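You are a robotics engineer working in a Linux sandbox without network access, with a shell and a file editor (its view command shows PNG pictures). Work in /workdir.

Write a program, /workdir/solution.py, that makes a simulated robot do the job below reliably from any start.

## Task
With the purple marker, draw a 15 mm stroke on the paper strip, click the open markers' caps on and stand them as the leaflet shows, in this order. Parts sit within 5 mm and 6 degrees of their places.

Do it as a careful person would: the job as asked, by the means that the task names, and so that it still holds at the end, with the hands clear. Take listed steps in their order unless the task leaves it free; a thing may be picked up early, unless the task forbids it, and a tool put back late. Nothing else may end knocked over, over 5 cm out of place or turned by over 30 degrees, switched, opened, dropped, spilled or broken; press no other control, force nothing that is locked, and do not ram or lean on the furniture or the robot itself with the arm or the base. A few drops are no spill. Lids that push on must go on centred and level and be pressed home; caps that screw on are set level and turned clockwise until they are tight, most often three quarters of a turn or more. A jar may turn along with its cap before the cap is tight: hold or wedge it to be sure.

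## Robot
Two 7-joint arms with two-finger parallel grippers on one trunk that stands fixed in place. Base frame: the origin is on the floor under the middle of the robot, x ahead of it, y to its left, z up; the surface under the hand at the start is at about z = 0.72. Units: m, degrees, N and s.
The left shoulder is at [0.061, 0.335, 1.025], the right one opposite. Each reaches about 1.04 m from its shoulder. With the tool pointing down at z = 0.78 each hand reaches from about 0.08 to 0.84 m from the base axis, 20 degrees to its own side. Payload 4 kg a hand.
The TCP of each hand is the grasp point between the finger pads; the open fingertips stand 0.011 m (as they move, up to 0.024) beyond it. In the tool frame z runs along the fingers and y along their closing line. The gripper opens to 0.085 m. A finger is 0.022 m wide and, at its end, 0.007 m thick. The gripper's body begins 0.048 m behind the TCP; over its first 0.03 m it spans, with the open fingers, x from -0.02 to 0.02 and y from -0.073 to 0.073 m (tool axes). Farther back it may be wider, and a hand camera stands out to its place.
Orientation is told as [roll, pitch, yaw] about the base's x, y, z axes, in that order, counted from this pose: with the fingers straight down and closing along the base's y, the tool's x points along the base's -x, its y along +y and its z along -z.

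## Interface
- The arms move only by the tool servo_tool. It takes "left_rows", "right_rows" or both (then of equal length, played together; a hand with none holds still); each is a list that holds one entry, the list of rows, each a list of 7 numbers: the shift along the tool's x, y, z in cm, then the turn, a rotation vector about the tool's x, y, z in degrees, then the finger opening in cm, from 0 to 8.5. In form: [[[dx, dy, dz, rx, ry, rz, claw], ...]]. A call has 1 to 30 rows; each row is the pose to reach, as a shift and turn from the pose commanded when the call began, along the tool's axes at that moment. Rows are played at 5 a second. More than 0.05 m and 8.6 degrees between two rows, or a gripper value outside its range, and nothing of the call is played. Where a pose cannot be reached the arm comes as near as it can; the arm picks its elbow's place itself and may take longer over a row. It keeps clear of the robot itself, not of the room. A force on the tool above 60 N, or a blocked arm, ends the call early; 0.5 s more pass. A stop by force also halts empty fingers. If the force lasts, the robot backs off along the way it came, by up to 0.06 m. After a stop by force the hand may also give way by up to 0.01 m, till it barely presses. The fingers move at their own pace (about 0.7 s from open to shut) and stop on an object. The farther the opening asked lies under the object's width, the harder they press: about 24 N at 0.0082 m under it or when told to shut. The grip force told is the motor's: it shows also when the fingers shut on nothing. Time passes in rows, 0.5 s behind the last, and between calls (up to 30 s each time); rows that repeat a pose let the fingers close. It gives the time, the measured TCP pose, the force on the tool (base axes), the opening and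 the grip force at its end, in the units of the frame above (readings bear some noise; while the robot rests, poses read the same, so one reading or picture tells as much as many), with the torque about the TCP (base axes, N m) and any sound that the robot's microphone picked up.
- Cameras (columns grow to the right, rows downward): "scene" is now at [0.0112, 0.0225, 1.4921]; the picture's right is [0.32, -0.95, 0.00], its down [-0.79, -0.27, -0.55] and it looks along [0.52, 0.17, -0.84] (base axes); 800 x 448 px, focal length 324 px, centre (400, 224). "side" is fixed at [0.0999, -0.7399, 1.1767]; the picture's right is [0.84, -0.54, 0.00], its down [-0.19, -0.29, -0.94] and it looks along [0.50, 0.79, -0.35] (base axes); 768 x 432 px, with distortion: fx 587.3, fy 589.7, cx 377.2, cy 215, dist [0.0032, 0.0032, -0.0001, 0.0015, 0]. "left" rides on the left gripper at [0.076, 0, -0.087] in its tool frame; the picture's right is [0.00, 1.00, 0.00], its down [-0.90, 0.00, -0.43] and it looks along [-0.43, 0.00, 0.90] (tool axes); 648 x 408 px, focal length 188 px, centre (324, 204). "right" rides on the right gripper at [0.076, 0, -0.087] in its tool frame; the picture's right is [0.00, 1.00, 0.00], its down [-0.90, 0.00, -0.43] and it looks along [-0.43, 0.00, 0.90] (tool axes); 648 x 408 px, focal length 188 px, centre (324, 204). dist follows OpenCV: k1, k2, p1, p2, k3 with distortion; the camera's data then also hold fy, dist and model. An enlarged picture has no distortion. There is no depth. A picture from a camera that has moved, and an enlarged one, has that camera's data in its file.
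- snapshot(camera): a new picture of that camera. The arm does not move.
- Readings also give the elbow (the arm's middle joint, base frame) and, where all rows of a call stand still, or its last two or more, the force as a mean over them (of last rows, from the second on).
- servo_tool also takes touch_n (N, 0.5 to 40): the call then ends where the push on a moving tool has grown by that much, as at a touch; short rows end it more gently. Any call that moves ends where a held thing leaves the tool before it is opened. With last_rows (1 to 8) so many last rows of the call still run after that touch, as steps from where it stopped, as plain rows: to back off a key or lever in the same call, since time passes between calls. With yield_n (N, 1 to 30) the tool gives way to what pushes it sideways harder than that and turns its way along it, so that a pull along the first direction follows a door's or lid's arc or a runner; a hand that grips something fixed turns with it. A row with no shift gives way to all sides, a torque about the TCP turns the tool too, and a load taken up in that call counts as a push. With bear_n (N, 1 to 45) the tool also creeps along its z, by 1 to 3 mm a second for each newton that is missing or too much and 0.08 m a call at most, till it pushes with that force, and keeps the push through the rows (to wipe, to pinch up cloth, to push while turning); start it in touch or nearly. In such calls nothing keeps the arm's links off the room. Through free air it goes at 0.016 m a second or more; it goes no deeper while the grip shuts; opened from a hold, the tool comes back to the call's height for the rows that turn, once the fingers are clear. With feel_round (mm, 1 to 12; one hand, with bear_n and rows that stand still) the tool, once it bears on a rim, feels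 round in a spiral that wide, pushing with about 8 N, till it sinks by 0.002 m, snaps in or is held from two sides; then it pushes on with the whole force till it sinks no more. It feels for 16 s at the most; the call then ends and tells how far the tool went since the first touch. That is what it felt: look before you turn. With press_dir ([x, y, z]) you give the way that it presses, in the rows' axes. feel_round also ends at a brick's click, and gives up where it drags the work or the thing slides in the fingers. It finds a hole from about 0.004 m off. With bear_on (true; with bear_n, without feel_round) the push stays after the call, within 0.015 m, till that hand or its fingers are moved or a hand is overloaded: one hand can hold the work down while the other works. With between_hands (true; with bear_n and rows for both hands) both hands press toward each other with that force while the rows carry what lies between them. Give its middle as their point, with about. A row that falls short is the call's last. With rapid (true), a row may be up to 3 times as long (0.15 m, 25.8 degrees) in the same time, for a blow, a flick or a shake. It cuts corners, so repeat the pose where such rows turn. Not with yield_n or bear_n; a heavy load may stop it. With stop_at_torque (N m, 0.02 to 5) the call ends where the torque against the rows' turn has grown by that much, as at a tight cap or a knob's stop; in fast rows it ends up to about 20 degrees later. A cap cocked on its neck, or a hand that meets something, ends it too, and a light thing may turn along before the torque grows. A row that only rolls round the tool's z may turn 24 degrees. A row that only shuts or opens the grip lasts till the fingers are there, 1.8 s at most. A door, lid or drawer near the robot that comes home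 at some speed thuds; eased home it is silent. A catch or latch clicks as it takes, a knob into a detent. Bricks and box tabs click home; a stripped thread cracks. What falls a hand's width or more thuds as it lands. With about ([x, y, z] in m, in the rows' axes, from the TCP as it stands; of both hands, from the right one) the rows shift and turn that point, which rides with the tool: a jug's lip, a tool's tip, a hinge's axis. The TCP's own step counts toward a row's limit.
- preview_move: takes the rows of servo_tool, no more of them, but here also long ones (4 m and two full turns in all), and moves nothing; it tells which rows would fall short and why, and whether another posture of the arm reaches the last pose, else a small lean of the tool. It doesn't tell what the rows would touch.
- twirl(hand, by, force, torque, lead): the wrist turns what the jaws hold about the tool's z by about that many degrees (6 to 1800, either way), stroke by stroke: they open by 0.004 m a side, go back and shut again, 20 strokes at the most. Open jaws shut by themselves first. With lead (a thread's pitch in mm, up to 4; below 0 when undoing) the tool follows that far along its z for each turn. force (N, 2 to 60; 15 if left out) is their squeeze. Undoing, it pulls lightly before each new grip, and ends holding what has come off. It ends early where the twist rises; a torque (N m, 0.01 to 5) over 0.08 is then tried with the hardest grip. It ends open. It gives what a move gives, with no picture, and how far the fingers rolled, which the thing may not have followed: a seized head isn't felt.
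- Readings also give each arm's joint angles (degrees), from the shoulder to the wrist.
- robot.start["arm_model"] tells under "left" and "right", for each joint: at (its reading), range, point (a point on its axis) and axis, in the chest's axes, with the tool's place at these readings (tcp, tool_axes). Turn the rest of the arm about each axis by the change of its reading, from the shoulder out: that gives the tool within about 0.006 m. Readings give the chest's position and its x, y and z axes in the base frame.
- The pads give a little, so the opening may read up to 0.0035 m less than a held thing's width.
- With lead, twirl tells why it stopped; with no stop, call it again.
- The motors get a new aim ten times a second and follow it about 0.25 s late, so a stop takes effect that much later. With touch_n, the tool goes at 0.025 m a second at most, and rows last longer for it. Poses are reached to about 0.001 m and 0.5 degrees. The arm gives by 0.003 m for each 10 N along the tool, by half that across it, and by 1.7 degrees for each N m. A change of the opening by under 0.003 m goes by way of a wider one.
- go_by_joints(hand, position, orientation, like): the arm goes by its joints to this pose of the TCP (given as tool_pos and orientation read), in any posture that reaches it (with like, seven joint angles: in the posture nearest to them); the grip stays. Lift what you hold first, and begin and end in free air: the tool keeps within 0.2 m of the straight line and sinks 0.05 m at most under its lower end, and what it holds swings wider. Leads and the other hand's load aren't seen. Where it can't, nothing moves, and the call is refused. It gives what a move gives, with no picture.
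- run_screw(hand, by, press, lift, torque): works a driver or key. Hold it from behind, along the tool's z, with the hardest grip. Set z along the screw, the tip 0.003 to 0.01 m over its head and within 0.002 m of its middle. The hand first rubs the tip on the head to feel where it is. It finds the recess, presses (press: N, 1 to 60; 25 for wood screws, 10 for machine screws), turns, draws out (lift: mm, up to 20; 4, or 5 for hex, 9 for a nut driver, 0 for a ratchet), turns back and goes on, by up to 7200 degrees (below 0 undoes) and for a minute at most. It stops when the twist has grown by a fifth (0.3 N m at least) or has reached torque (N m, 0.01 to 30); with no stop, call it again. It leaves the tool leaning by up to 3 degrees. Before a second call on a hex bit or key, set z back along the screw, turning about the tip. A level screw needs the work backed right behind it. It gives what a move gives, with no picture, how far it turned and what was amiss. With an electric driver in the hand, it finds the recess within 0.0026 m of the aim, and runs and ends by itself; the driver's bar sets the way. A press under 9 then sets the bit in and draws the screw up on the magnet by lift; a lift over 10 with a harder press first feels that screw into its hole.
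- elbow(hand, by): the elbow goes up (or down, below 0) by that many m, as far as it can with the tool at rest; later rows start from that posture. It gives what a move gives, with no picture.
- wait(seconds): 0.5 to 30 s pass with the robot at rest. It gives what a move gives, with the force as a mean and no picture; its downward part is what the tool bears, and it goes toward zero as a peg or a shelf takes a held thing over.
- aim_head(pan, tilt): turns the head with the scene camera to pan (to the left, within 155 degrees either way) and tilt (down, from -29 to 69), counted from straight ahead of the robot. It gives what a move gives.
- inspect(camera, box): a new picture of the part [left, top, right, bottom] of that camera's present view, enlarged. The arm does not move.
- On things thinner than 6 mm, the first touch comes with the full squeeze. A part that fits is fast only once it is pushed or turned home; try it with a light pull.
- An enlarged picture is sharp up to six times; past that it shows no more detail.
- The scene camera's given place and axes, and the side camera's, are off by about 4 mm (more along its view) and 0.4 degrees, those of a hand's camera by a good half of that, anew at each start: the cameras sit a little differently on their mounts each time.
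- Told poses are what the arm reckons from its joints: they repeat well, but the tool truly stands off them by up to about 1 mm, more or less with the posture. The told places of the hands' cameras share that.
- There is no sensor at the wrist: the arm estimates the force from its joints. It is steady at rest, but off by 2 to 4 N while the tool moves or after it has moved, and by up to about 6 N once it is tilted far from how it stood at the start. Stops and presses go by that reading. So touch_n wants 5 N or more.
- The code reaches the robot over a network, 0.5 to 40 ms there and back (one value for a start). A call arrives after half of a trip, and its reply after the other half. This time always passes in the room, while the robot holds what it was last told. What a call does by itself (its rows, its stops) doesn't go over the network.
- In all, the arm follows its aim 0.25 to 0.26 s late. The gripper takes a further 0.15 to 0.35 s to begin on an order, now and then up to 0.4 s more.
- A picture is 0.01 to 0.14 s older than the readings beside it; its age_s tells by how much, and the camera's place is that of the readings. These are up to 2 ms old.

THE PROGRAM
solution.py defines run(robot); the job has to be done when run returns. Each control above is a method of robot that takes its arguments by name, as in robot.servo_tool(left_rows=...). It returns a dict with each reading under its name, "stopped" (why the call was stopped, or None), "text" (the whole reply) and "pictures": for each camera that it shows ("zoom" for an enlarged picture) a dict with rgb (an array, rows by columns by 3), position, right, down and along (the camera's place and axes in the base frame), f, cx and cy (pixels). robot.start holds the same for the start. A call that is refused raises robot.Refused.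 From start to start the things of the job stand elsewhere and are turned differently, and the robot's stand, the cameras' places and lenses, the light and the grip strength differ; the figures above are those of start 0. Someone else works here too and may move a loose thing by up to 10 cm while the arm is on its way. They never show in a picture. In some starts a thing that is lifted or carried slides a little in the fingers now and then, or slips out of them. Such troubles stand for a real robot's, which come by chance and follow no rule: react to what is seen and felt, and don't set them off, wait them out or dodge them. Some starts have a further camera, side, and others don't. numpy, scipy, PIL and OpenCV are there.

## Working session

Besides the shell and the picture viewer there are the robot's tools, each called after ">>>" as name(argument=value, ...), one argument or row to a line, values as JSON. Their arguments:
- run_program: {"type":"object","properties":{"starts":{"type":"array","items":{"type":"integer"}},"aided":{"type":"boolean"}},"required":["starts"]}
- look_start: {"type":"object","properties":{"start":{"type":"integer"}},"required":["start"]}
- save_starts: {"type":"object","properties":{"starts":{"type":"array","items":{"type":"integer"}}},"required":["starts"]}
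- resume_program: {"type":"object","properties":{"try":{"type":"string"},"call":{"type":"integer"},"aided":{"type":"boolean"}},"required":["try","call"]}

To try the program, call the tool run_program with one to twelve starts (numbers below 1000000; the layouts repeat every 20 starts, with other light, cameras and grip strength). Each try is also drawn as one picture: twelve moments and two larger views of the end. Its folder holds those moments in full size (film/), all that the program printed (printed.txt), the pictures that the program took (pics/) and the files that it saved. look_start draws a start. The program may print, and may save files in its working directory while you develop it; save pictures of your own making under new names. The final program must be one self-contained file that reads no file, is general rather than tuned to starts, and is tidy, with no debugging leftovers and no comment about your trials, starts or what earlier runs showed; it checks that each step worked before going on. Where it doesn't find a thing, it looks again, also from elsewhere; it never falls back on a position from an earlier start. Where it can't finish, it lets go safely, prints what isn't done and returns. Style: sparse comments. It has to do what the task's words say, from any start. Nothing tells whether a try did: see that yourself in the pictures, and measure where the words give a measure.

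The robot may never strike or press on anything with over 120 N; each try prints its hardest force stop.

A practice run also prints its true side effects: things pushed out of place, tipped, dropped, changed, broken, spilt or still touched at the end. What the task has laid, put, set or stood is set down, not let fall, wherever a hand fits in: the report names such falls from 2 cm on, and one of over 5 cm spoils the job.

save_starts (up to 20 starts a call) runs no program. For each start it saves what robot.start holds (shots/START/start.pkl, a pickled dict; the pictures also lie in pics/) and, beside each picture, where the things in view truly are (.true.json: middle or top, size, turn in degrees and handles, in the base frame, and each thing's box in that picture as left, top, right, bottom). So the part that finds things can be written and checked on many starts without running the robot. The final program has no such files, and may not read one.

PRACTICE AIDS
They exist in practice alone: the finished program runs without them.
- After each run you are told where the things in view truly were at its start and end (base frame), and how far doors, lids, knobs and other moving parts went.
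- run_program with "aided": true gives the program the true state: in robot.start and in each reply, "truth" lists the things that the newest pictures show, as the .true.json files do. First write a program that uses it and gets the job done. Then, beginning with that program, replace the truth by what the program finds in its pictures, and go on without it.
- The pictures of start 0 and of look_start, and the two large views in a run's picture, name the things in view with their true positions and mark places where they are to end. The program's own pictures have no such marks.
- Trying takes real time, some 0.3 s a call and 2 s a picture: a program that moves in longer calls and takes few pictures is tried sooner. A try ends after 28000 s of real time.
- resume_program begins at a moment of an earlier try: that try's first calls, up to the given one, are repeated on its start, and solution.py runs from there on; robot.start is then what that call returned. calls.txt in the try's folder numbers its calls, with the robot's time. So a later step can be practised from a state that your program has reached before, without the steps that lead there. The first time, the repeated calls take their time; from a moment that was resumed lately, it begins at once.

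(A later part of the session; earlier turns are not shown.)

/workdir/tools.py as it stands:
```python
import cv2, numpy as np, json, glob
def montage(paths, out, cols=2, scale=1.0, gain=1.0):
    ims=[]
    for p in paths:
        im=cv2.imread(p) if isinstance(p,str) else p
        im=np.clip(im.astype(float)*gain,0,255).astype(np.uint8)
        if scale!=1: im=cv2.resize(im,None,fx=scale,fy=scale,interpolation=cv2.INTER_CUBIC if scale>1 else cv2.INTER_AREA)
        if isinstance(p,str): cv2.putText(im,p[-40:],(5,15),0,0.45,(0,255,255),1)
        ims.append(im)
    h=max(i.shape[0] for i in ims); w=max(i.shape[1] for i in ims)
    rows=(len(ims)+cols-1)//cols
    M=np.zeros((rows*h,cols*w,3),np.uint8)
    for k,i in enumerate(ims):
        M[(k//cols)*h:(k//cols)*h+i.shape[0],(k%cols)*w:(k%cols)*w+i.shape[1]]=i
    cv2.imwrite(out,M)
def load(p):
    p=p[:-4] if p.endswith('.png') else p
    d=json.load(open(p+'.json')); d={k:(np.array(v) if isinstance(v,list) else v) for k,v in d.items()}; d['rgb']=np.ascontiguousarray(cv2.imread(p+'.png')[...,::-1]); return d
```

View /workdir/tmp/a.png

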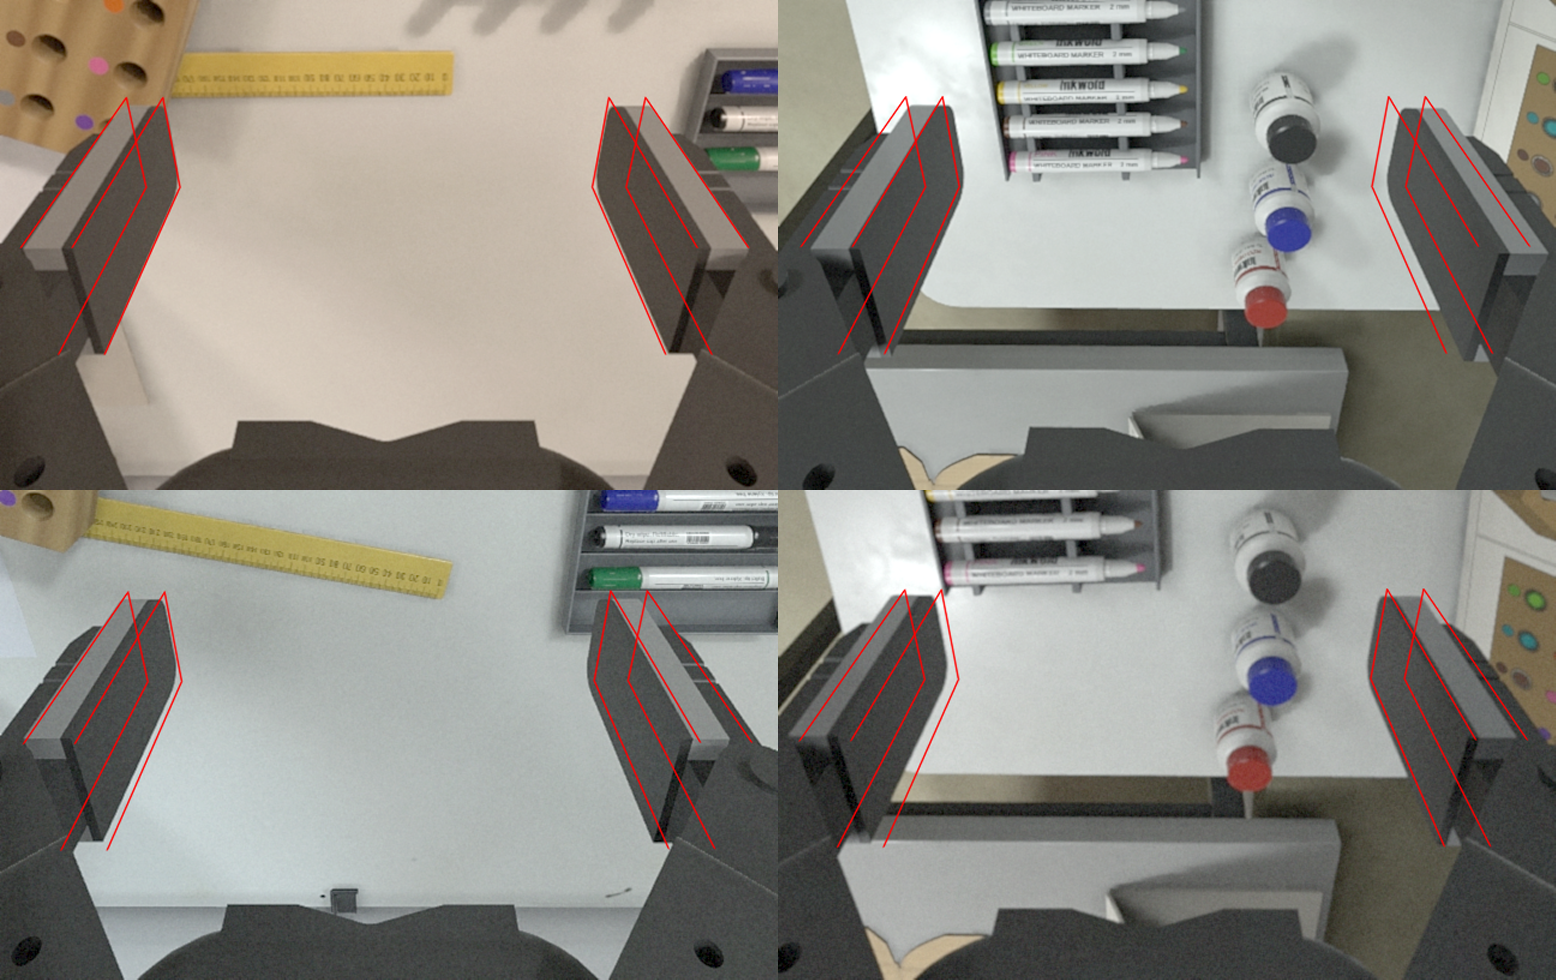

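View /workdir/tmp/b.png

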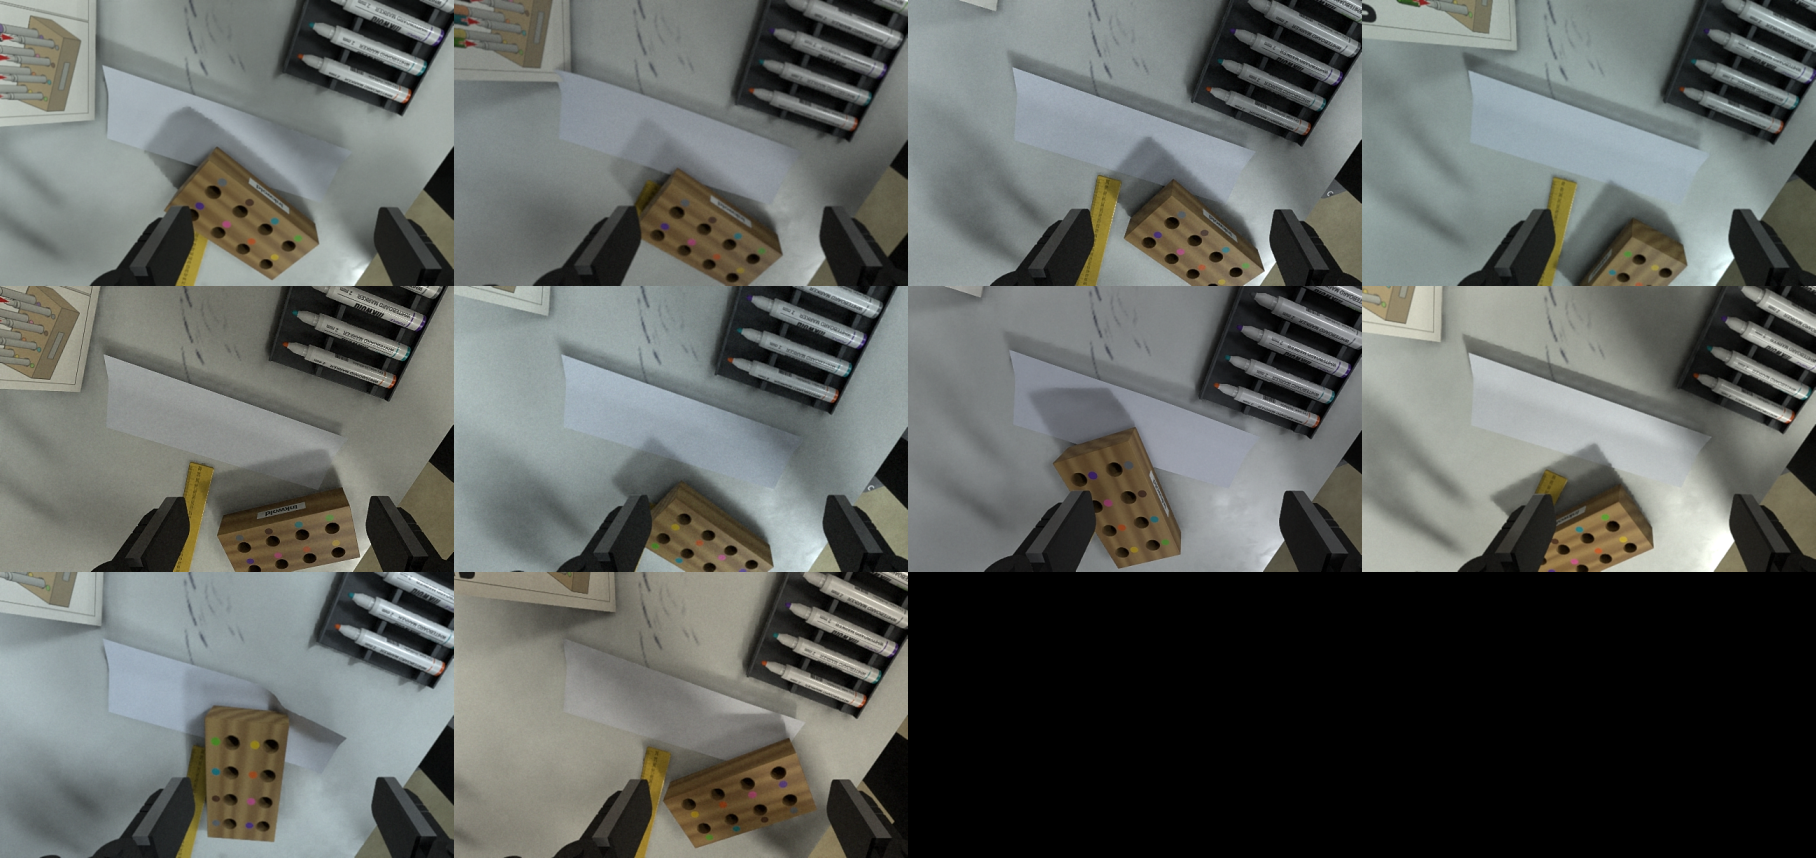

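```bash
mkdir -p /workdir/src; cd /workdir
cat > src/a_core.py <<'E'
"""Draw a test stroke with the purple marker, then cap each open marker and stand it behind its dot.

The right hand takes a marker from the tray and offers it nib up. The left hand clicks the cap
on, keeps hold of the cap and lowers the marker into its hole. Lengths in m, angles in degrees.
"""
import itertools

import cv2
import numpy as np
from scipy.optimize import linear_sum_assignment
from scipy.spatial.transform import Rotation

TABLE = 0.72
UP = np.array([0.0, 0.0, 1.0])
TOOL_DOWN = np.diag([-1.0, 1.0, -1.0])


def unit(v):
    return v / np.maximum(np.linalg.norm(v, axis=-1, keepdims=True), 1e-9)


def heading(yaw):
    a = np.radians(yaw)
    return np.stack([np.cos(a), np.sin(a), np.zeros_like(a)], -1)


def azimuth(v):
    return float(np.degrees(np.arctan2(v[1], v[0])))


def wrap(angle):
    return (angle + 180) % 360 - 180


def at_height(p, z):
    return np.array([p[0], p[1], z])


def facing(yaw, dip=0.0):
    """Tool axes: fingers down, camera side toward yaw, then tipped so that this side dips."""
    return Rotation.from_euler('ZY', [yaw, dip], degrees=True).as_matrix() @ np.diag([1.0, -1.0, -1.0])


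def climb(score, start, step, rounds=5, reach=2):
    """Maximise a vectorised score on ever finer grids around start."""
    best, step = np.array(start, float), np.array(step, float)
    grid = np.array(list(itertools.product(*[range(-reach, reach + 1) if s else [0] for s in step])))
    for _ in range(rounds):
        trial = best + grid * step
        value = score(trial)
        best, step = trial[np.argmax(value)], step / 2
    return best, float(value.max())


class View:
    """A picture with its camera; mount is the camera's shift in its own axes."""

    def __init__(self, picture, mount=(0, 0, 0), white=(1, 1, 1)):
        self.axes = np.stack([picture['right'], picture['down'], picture['along']], 1)
        self.origin = picture['position'] + self.axes @ np.asarray(mount, float)
        self.f, self.centre = picture['f'], np.array([picture['cx'], picture['cy']])
        self.rgb = (picture['rgb'].astype(np.float32) + 4) / np.float32(white)
        self.log = np.log(cv2.GaussianBlur(self.rgb, (0, 0), 0.7))

    def project(self, points):
        d = (points - self.origin) @ self.axes
        return self.centre + self.f * d[..., :2] / np.maximum(d[..., 2:], 1e-3)

    def sees(self, points, margin=2):
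        uv = self.project(points)
        return np.all((uv > margin) & (uv < np.array(self.rgb.shape[1::-1]) - margin), axis=-1)

    def sample(self, points, image=None):
        image = self.log if image is None else image
        uv = (self.project(points) - 0.5).astype(np.float32).reshape(-1, 2)
        count = len(uv)
        uv = np.resize(np.clip(uv, -9, 2000), (-(-count // 1024), 1024, 2))
        out = cv2.remap(image, uv, None, cv2.INTER_LINEAR, borderMode=cv2.BORDER_REPLICATE)
        return out.reshape(uv.shape[0] * 1024, -1)[:count].reshape(points.shape[:-1] + image.shape[2:])

    def pixel_size(self, point):
        return float((point - self.origin) @ self.axes[:, 2]) / self.f


E
cat > src/b_mount.py <<'E'
def finger_outline(gap, grow):
    """Points, in tool axes, on those edges of both pads that the hand's camera sees against the room."""
    y, x, z = gap / 2 - grow, 0.011 + grow, 0.011 + grow
    points = [(-x, y, s) for s in np.linspace(-0.02, 0.006, 10)]
    points += [(s, y, z) for s in np.linspace(-0.007, 0.007, 8)]
    points += [(x - 0.0009, gap / 2 + s, z - 0.0012) for s in np.linspace(0.0015, 0.0055, 6)]
    return np.vstack([points, np.array(points) * [1, -1, 1]])


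def fit_mount(shots, gap):
    """The camera's true shift on its mount, from shots (view, tcp, tool axes) of its own open fingers."""
    def contrast(shifts, band):
        total = 0
        for view, tcp, axes in shots:
            moved = tcp - (shifts @ view.axes.T)[:, None]
            inner, outer = (view.sample(moved + finger_outline(gap, g) @ axes.T).mean(-1) for g in (-band, band))
            total = total + np.tanh((outer - inner) / 1.2).mean(1)
        return total / len(shots)

    shift, _ = climb(lambda s: contrast(s, 0.0015), [0, 0, 0], [0.001, 0.001, 0.0015], rounds=1, reach=7)
    return climb(lambda s: contrast(s, 0.0005), shift, [0.0005, 0.0005, 0.001])


E
cat > build.sh <<'E'
cd /workdir; cat src/*.py > lib.py
E
sh build.sh; cat > t_mount.py <<'E'
from lib import *
import pickle,glob,time
np.set_printoptions(suppress=True,linewidth=200,precision=2)
A=[]
for f in sorted(glob.glob('runs/008*/data2.pkl')):
    D=pickle.load(open(f,'rb'))
    for n in ('left','right'):
        sh=[(View(D[n+k]),D[n+k]['tcp'],D[n+k]['R']) for k in ('_f0','_f1')]
        r=[fit_mount(s,0.0851) for s in (sh[:1],sh[1:],sh)]
        told=[p['R'].T@(p['position']-p['tcp'])*1000 for p in (D[n+'_f0'],D[n+'_f1'])]
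        print(f[9:16],n[0],*[(x*1000,round(s,2)) for x,s in r],*told); A.append(r[2][0])
print(np.mean(A,0)*1000,np.std(A,0)*1000)
E
python3 t_mount.py | sed 's/array//g'
```

```text
start10 l (([-0.22, -0.06,  0.62]), 0.67) (([ 0.84, -0.16,  0.56]), 0.52) (([0.22, 0.09, 0.62]), 0.51) [ 75.5   0.6 -87.2] [ 75.1   -0.38 -87.14]
start10 r (([-1.25,  0.38,  2.12]), 0.69) (([-1.81, -0.09,  1.75]), 0.76) (([-1.56,  0.22,  2.19]), 0.68) [ 75.85  -0.45 -87.17] [ 75.2   0.1 -87.3]
start11 l (([ 1.5 , -0.28, -1.81]), 0.59) (([ 2.44, -0.69, -2.25]), 0.71) (([ 1.91, -0.34, -1.63]), 0.55) [ 76.05   0.2  -86.93] [ 75.55  -0.77 -87.07]
start11 r (([ 0.88, -0.75, -2.56]), 0.47) (([1.56, 0.47, 1.63]), 0.72) (([1.75, 0.38, 1.5 ]), 0.65) [ 75.4   0.  -87.2] [ 75.8    0.53 -87.14]
start13 l (([ 0.62, -0.56, -0.62]), 0.44) (([-1.81, -0.81, -2.56]), 0.48) (([ 0.69, -0.5 , -0.5 ]), 0.34) [ 75.85   0.2  -87.23] [ 75.2    0.19 -86.8 ]
start13 r (([ 3.75, -2.44, -1.25]), 0.62) (([ 2.88, -2.88, -1.19]), 0.54) (([ 3.31, -2.44, -0.81]), 0.5) [ 75.1   -0.43 -87.3 ] [ 75.15   0.3  -87.57]
start14 l (([ 1.47, -0.09, -1.69]), 0.67) (([ 0.97, -1.  , -1.25]), 0.34) (([ 1.25, -0.22, -1.44]), 0.48) [ 76.05   0.28 -87.03] [ 76.     0.77 -87.  ]
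start14 r (([ 0.06, -1.84, -2.81]), 0.73) (([ 1.19, -2.84, -7.62]), 0.32) (([ 0.87, -2.5 , -6.12]), 0.38) [ 75.1   -0.05 -87.2 ] [ 75.8    0.72 -87.1 ]
start16 l (([-0.62, -0.62,  2.06]), 0.62) (([-1.09, -1.94,  0.25]), 0.54) (([-0.62, -1.06,  1.63]), 0.55) [ 75.8   0.4 -87.1] [ 75.45   0.25 -87.27]
start16 r (([ 1.34, -1.5 , -1.38]), 0.61) (([ 0.75, -2.19, -0.75]), 0.57) (([ 1.03, -1.38, -0.62]), 0.56) [ 75.4  -0.1 -87.3] [ 75.5    0.29 -87.26]
start19 l (([ 1.63, -6.53,  2.88]), 0.29) (([ 0.5 , -2.81,  1.06]), 0.62) (([ 0.25, -2.84,  1.  ]), 0.45) [ 75.3   0.3 -86.9] [ 75.35  -0.37 -87.13]
start19 r (([-1.25, -2.62, -6.69]), 0.47) (([-0.25, -2.88, -4.  ]), 0.46) (([-0.22, -2.09, -3.44]), 0.48) [ 76.1   -0.49 -87.27] [ 75.35  -0.38 -87.53]
start3/ l (([ 2.19, -2.09,  5.19]), 0.61) (([ 1.69, -2.16,  4.31]), 0.72) (([ 2.03, -2.06,  4.81]), 0.63) [ 75.7   -0.43 -87.1 ] [ 75.05  -0.05 -86.87]
start3/ r (([-0.91,  0.72,  1.69]), 0.45) (([0.47, 1.13, 5.06]), 0.51) (([0.28, 1.19, 5.19]), 0.53) [ 76.     0.43 -87.5 ] [ 76.45   0.02 -87.17]
start4/ l (([1.03, 0.94, 0.5 ]), 0.58) (([ 0.16,  0.25, -1.19]), 0.44) (([ 0.19,  0.09, -1.56]), 0.41) [ 75.6  -0.1 -87.2] [ 75.9   -0.23 -87.1 ]
start4/ r (([-0.72, -0.47, -2.19]), 0.66) (([  3.25,  -2.41, -11.12]), 0.41) (([-0.22, -0.44, -1.63]), 0.47) [ 76.15   0.6  -87.33] [ 76.11  -0.31 -87.43]
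start6/ l (([-0.94,  2.94, -0.19]), 0.64) (([-0.62,  3.25,  0.  ]), 0.51) (([-0.78,  3.25, -0.06]), 0.55) [ 76.35  -0.05 -86.63] [ 76.8   -0.4  -86.63]
start6/ r (([-1.69,  0.94,  0.31]), 0.6) (([-1.09,  2.16,  0.5 ]), 0.58) (([-1.41,  1.25,  0.5 ]), 0.55) [ 76.1    0.27 -87.  ] [ 76.2   -0.42 -87.3 ]
start8/ l (([-1.59,  2.25,  2.31]), 0.68) (([-1.78,  2.66,  2.88]), 0.64) (([-1.69,  2.66,  2.62]), 0.64) [ 76.   -0.2 -87. ] [ 76.15   0.3  -87.17]
start8/ r (([-2.94, -0.34, -1.25]), 0.75) (([-2.62,  1.31, -1.63]), 0.65) (([-2.78, -0.25, -1.  ]), 0.67) [ 75.2    0.27 -87.26] [ 75.95   0.28 -87.34]
[ 0.23 -0.35  0.06] [1.43 1.6  2.55]
```

```bash
cd /workdir; ls; cat build.sh; cat src/a_core.py; cat src/b_mount.py; cat base.py; cat tools.py
```

```text
base.py
body.py
build.sh
cal.py
lib.py
pics
runs
shots
show.py
solution.py
src
start0
t_mount.py
tmp
tools.py
cd /workdir; cat src/*.py > lib.py
"""Draw a test stroke with the purple marker, then cap each open marker and stand it behind its dot.

The right hand takes a marker from the tray and offers it nib up. The left hand clicks the cap
on, keeps hold of the cap and lowers the marker into its hole. Lengths in m, angles in degrees.
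"""
import itertools

import cv2
import numpy as np
from scipy.optimize import linear_sum_assignment
from scipy.spatial.transform import Rotation

TABLE = 0.72
UP = np.array([0.0, 0.0, 1.0])
TOOL_DOWN = np.diag([-1.0, 1.0, -1.0])


def unit(v):
    return v / np.maximum(np.linalg.norm(v, axis=-1, keepdims=True), 1e-9)


def heading(yaw):
    a = np.radians(yaw)
    return np.stack([np.cos(a), np.sin(a), np.zeros_like(a)], -1)


def azimuth(v):
    return float(np.degrees(np.arctan2(v[1], v[0])))


def wrap(angle):
    return (angle + 180) % 360 - 180


def at_height(p, z):
    return np.array([p[0], p[1], z])


def facing(yaw, dip=0.0):
    """Tool axes: fingers down, camera side toward yaw, then tipped so that this side dips."""
    return Rotation.from_euler('ZY', [yaw, dip], degrees=True).as_matrix() @ np.diag([1.0, -1.0, -1.0])


def climb(score, start, step, rounds=5, reach=2):
    """Maximise a vectorised score on ever finer grids around start."""
    best, step = np.array(start, float), np.array(step, float)
    grid = np.array(list(itertools.product(*[range(-reach, reach + 1) if s else [0] for s in step])))
    for _ in range(rounds):
        trial = best + grid * step
        value = score(trial)
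        best, step = trial[np.argmax(value)], step / 2
    return best, float(value.max())


class View:
    """A picture with its camera; mount is the camera's shift in its own axes."""

    def __init__(self, picture, mount=(0, 0, 0), white=(1, 1, 1)):
        self.axes = np.stack([picture['right'], picture['down'], picture['along']], 1)
        self.origin = picture['position'] + self.axes @ np.asarray(mount, float)
        self.f, self.centre = picture['f'], np.array([picture['cx'], picture['cy']])
        self.rgb = (picture['rgb'].astype(np.float32) + 4) / np.float32(white)
        self.log = np.log(cv2.GaussianBlur(self.rgb, (0, 0), 0.7))

    def project(self, points):
        d = (points - self.origin) @ self.axes
        return self.centre + self.f * d[..., :2] / np.maximum(d[..., 2:], 1e-3)

    def sees(self, points, margin=2):
        uv = self.project(points)
        return np.all((uv > margin) & (uv < np.array(self.rgb.shape[1::-1]) - margin), axis=-1)

    def sample(self, points, image=None):
        image = self.log if image is None else image
        uv = (self.project(points) - 0.5).astype(np.float32).reshape(-1, 2)
        count = len(uv)
        uv = np.resize(np.clip(uv, -9, 2000), (-(-count // 1024), 1024, 2))
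        out = cv2.remap(image, uv, None, cv2.INTER_LINEAR, borderMode=cv2.BORDER_REPLICATE)
        return out.reshape(uv.shape[0] * 1024, -1)[:count].reshape(points.shape[:-1] + image.shape[2:])

    def pixel_size(self, point):
        return float((point - self.origin) @ self.axes[:, 2]) / self.f


def finger_outline(gap, grow):
    """Points, in tool axes, on those edges of both pads that the hand's camera sees against the room."""
    y, x, z = gap / 2 - grow, 0.011 + grow, 0.011 + grow
    points = [(-x, y, s) for s in np.linspace(-0.02, 0.006, 10)]
    points += [(s, y, z) for s in np.linspace(-0.007, 0.007, 8)]
    points += [(x - 0.0009, gap / 2 + s, z - 0.0012) for s in np.linspace(0.0015, 0.0055, 6)]
    return np.vstack([points, np.array(points) * [1, -1, 1]])


def fit_mount(shots, gap):
    """The camera's true shift on its mount, from shots (view, tcp, tool axes) of its own open fingers."""
    def contrast(shifts, band):
        total = 0
        for view, tcp, axes in shots:
            moved = tcp - (shifts @ view.axes.T)[:, None]
            inner, outer = (view.sample(moved + finger_outline(gap, g) @ axes.T).mean(-1) for g in (-band, band))
            total = total + np.tanh((outer - inner) / 1.2).mean(1)
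        return total / len(shots)

    shift, _ = climb(lambda s: contrast(s, 0.0015), [0, 0, 0], [0.001, 0.001, 0.0015], rounds=1, reach=7)
    return climb(lambda s: contrast(s, 0.0005), shift, [0.0005, 0.0005, 0.001])


import numpy as np, cv2
from scipy.spatial.transform import Rotation as Rot
R0 = np.diag([-1.0, 1.0, -1.0])
def rpy_to_R(rpy): return Rot.from_euler('xyz', rpy, degrees=True).as_matrix() @ R0
def R_to_rpy(R): return Rot.from_matrix(R @ R0).as_euler('xyz', degrees=True)
class Arm:
    def __init__(s, robot, name):
        s.robot, s.name = robot, name
        s.take(robot.start); s.p, s.R, s.claw = s.pos.copy(), s.rot.copy(), min(8.5, s.gap*100)
    def take(s, r):
        n=s.name; s.last=r
        s.pos=np.array(r[n+'_tool_pos']); s.rot=rpy_to_R(r[n+'_orientation']); s.gap=r[n+'_finger_gap']; s.force=np.array(r[n+'_contact_force'])
    def move(s, p=None, R=None, claw=None, step=0.04, turn=8.0, hold=0, **kw):
        p=s.p if p is None else np.array(p,float); R=s.R if R is None else R; claw=s.claw if claw is None else claw
        while True:
            d=s.R.T@(p-s.p); rv=Rot.from_matrix(s.R.T@R).as_rotvec(degrees=True)
            n=max(1,int(np.ceil(max(np.linalg.norm(d)/step,np.linalg.norm(rv)/turn))))
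            m=min(n,30-hold)
            rows=[[*map(float,d*100*k/n),*map(float,rv*k/n),float(claw)] for k in range(1,m+1)]
            if m==n: rows+= [rows[-1]]*hold
            r=s.robot.servo_tool(**{s.name+'_rows':[rows]},**kw); s.take(r); s.claw=claw
            if r['stopped']:
                s.p,s.R=s.pos.copy(),s.rot.copy(); return r
            s.p=s.p+s.R@d*m/n; s.R=s.R@Rot.from_rotvec(rv*m/n,degrees=True).as_matrix()
            if m==n: return r
def project(pic,P):
    d=np.asarray(P,float)-pic['position']; z=d@pic['along']
    return np.stack([pic['cx']+pic['f']*(d@pic['right'])/z,pic['cy']+pic['f']*(d@pic['down'])/z],-1)
def zoom_at(robot,cam,pic,P,w,h=None):
    u,v=project(pic,P); h=h or w*pic['rgb'].shape[0]/pic['rgb'].shape[1]
    H,W=pic['rgb'].shape[:2]
    u=np.clip(u,w/2,W-w/2); v=np.clip(v,h/2,H-h/2)
    return robot.inspect(camera=cam,box=[int(u-w/2),int(v-h/2),int(u+w/2),int(v+h/2)])
import cv2, numpy as np, json, glob
def montage(paths, out, cols=2, scale=1.0, gain=1.0):
    ims=[]
    for p in paths:
        im=cv2.imread(p) if isinstance(p,str) else p
        im=np.clip(im.astype(float)*gain,0,255).astype(np.uint8)
        if scale!=1: im=cv2.resize(im,None,fx=scale,fy=scale,interpolation=cv2.INTER_CUBIC if scale>1 else cv2.INTER_AREA)
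        if isinstance(p,str): cv2.putText(im,p[-40:],(5,15),0,0.45,(0,255,255),1)
        ims.append(im)
    h=max(i.shape[0] for i in ims); w=max(i.shape[1] for i in ims)
    rows=(len(ims)+cols-1)//cols
    M=np.zeros((rows*h,cols*w,3),np.uint8)
    for k,i in enumerate(ims):
        M[(k//cols)*h:(k//cols)*h+i.shape[0],(k%cols)*w:(k%cols)*w+i.shape[1]]=i
    cv2.imwrite(out,M)
def load(p):
    p=p[:-4] if p.endswith('.png') else p
    d=json.load(open(p+'.json')); d={k:(np.array(v) if isinstance(v,list) else v) for k,v in d.items()}; d['rgb']=np.ascontiguousarray(cv2.imread(p+'.png')[...,::-1]); return d
```

```bash
cd /workdir; cat body.py; cat t_mount.py; cat show.py; ls runs; ls runs/008_start3 runs/008_start3/pics
```

```text
import pickle
def ori(yaw,pitch=0,roll=0): return Rot.from_euler('ZYX',[yaw,pitch,roll],degrees=True).as_matrix()@rpy_to_R([0,0,180])
def run(robot):
    L,Rr=Arm(robot,'left'),Arm(robot,'right')
    T={t['name']:t for t in robot.start['truth']}
    out={'truth':T}
    def keep(tag,a,r,k):
        pic=r['pictures'][k]; pic['tcp'],pic['R'],pic['gap']=a.pos.copy(),a.rot.copy(),a.gap; out[tag]=pic; return pic
    def snap(tag,a,P=None,w=None):
        pic=keep(tag,a,robot.snapshot(camera=a.name),a.name)
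        if P is not None: keep(tag+'_zoom',a,zoom_at(robot,a.name,pic,P,w),'zoom')
    for a,p in ((L,[0.62,0.33,1.02]),(Rr,[0.62,-0.17,1.02])):
        m=robot.start['arm_model'][a.name]
        s=-np.sign(m['at'][6]*m['axis'][6][2])
        keep(a.name+'_f0',a,robot.inspect(camera=a.name,box=[204,200,444,350]),'zoom')
        a.move((a.p+p)/2,rpy_to_R([0,0,90*s]))
        keep(a.name+'_f1',a,robot.inspect(camera=a.name,box=[204,200,444,350]),'zoom')
        r=a.move(p,ori(0),hold=1); print(a.name,r[a.name+'_joint angles'],a.pos-a.p)
    snap('L_survey',L); snap('R_survey',Rr)
    tray=np.array(T['grey marker']['centre']); stand=np.array(T['bamboo stand']['centre']); paper=np.array(T['paper strip']['centre'])
    caps=(np.array(T['lime marker cap']['centre'])+T['teal marker cap']['centre'])/2
    Rr.move([tray[0]-0.03,tray[1]-0.015,0.86],ori(0),hold=1); snap('tray',Rr,tray+[0,-0.015,0],300)
    L.move([caps[0]-0.05,caps[1],0.86],ori(0),hold=1); snap('caps',L,caps,220)
    L.move([stand[0]-0.04,stand[1],0.93],hold=1); snap('stand',L,stand,260)
    L.move([0.5,0.45,0.99])
    Rr.move([paper[0]-0.05,paper[1]-0.06,0.95],ori(-70),hold=1); snap('paper',Rr,paper,330)
    print(Rr.pos-Rr.p)
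    pickle.dump(out,open('data2.pkl','wb'))
from lib import *
import pickle,glob,time
np.set_printoptions(suppress=True,linewidth=200,precision=2)
A=[]
for f in sorted(glob.glob('runs/008*/data2.pkl')):
    D=pickle.load(open(f,'rb'))
    for n in ('left','right'):
        sh=[(View(D[n+k]),D[n+k]['tcp'],D[n+k]['R']) for k in ('_f0','_f1')]
        r=[fit_mount(s,0.0851) for s in (sh[:1],sh[1:],sh)]
        told=[p['R'].T@(p['position']-p['tcp'])*1000 for p in (D[n+'_f0'],D[n+'_f1'])]
        print(f[9:16],n[0],*[(x*1000,round(s,2)) for x,s in r],*told); A.append(r[2][0])
print(np.mean(A,0)*1000,np.std(A,0)*1000)
def show(tag,r,n):
    print(tag,'t',r['t'],r[n+'_tool_pos'],np.round(r[n+'_orientation'],1).tolist(),'F',r[n+'_contact_force'],'gap',r[n+'_finger_gap'],r[n+'_gripper_force'],r['stopped'],[l for l in r['text'].split('\n') if not l.startswith(('left','right','chest','head','t:'))], [k for k in r if not k.startswith(('left','right','chest','head','t','stopped','pictures'))])
002_start0
003_start0
004_start0
005_start0
006_start0
007_start20
007_start21
007_start22
008_start10
008_start11
008_start13
008_start14
008_start16
008_start19
008_start3
008_start4
008_start6
008_start8
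runs/008_start3:
calls.txt
data2.pkl
film
film.png
pics
printed.txt
solution.py

runs/008_start3/pics:
000_left.json
000_left.png
000_right.json
000_right.png
000_scene.json
000_scene.png
000_side.json
000_side.png
001_zoom.json
001_zoom.png
003_zoom.json
003_zoom.png
006_zoom.json
006_zoom.png
008_zoom.json
008_zoom.png
011_left.json
011_left.png
012_right.json
012_right.png
014_right.json
014_right.png
015_zoom.json
015_zoom.png
017_left.json
017_left.png
018_zoom.json
018_zoom.png
021_left.json
021_left.png
022_zoom.json
022_zoom.png
025_right.json
025_right.png
026_zoom.json
026_zoom.png
```

View /workdir/start0/pics/000_scene.png

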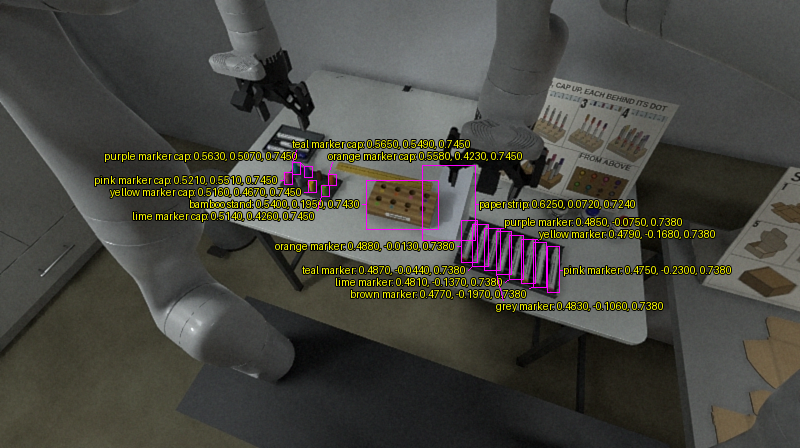

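```bash
cd /workdir; python3 -c "
from tools import *
d='runs/008_start3/pics/'
montage([d+x+'.png' for x in ['011_left','012_right','014_right','015_zoom','017_left','018_zoom']],'tmp/m.png',2)
montage([d+x+'.png' for x in ['021_left','022_zoom','025_right','026_zoom','001_zoom','003_zoom']],'tmp/m2.png',2)
import cv2
for x in ['011_left','015_zoom','001_zoom','018_zoom']: print(cv2.imread(d+x+'.png').shape)
"; cat runs/008_start3/calls.txt | cut -c1-150; cat runs/008_start3/pics/001_zoom.json
```

```text
(408, 648, 3)
(408, 648, 3)
(408, 648, 3)
(408, 648, 3)
1 0.1 s inspect
2 3.0 s servo_tool
3 3.0 s inspect
4 6.1 s servo_tool
5 6.1 s inspect
6 9.1 s servo_tool
7 9.1 s inspect
8 12.2 s servo_tool
9 12.2 s snapshot
10 12.2 s snapshot
11 14.0 s servo_tool
12 14.0 s snapshot
13 14.0 s inspect
14 15.9 s servo_tool
15 15.9 s snapshot
16 15.9 s inspect
17 18.5 s servo_tool
18 18.5 s snapshot
19 18.5 s inspect
20 20.8 s servo_tool
21 23.3 s servo_tool
22 23.4 s snapshot
23 23.4 s inspect
{"position": [0.4877, 0.4599, 1.0873], "right": [0.0012, 1.0, -0.0008], "down": [0.9025, -0.0007, 0.4308], "along": [0.4308, -0.0012, -0.9025], "f": 507.2, "cx": 324.0, "cy": 12.3, "age_s": 0.091}
```

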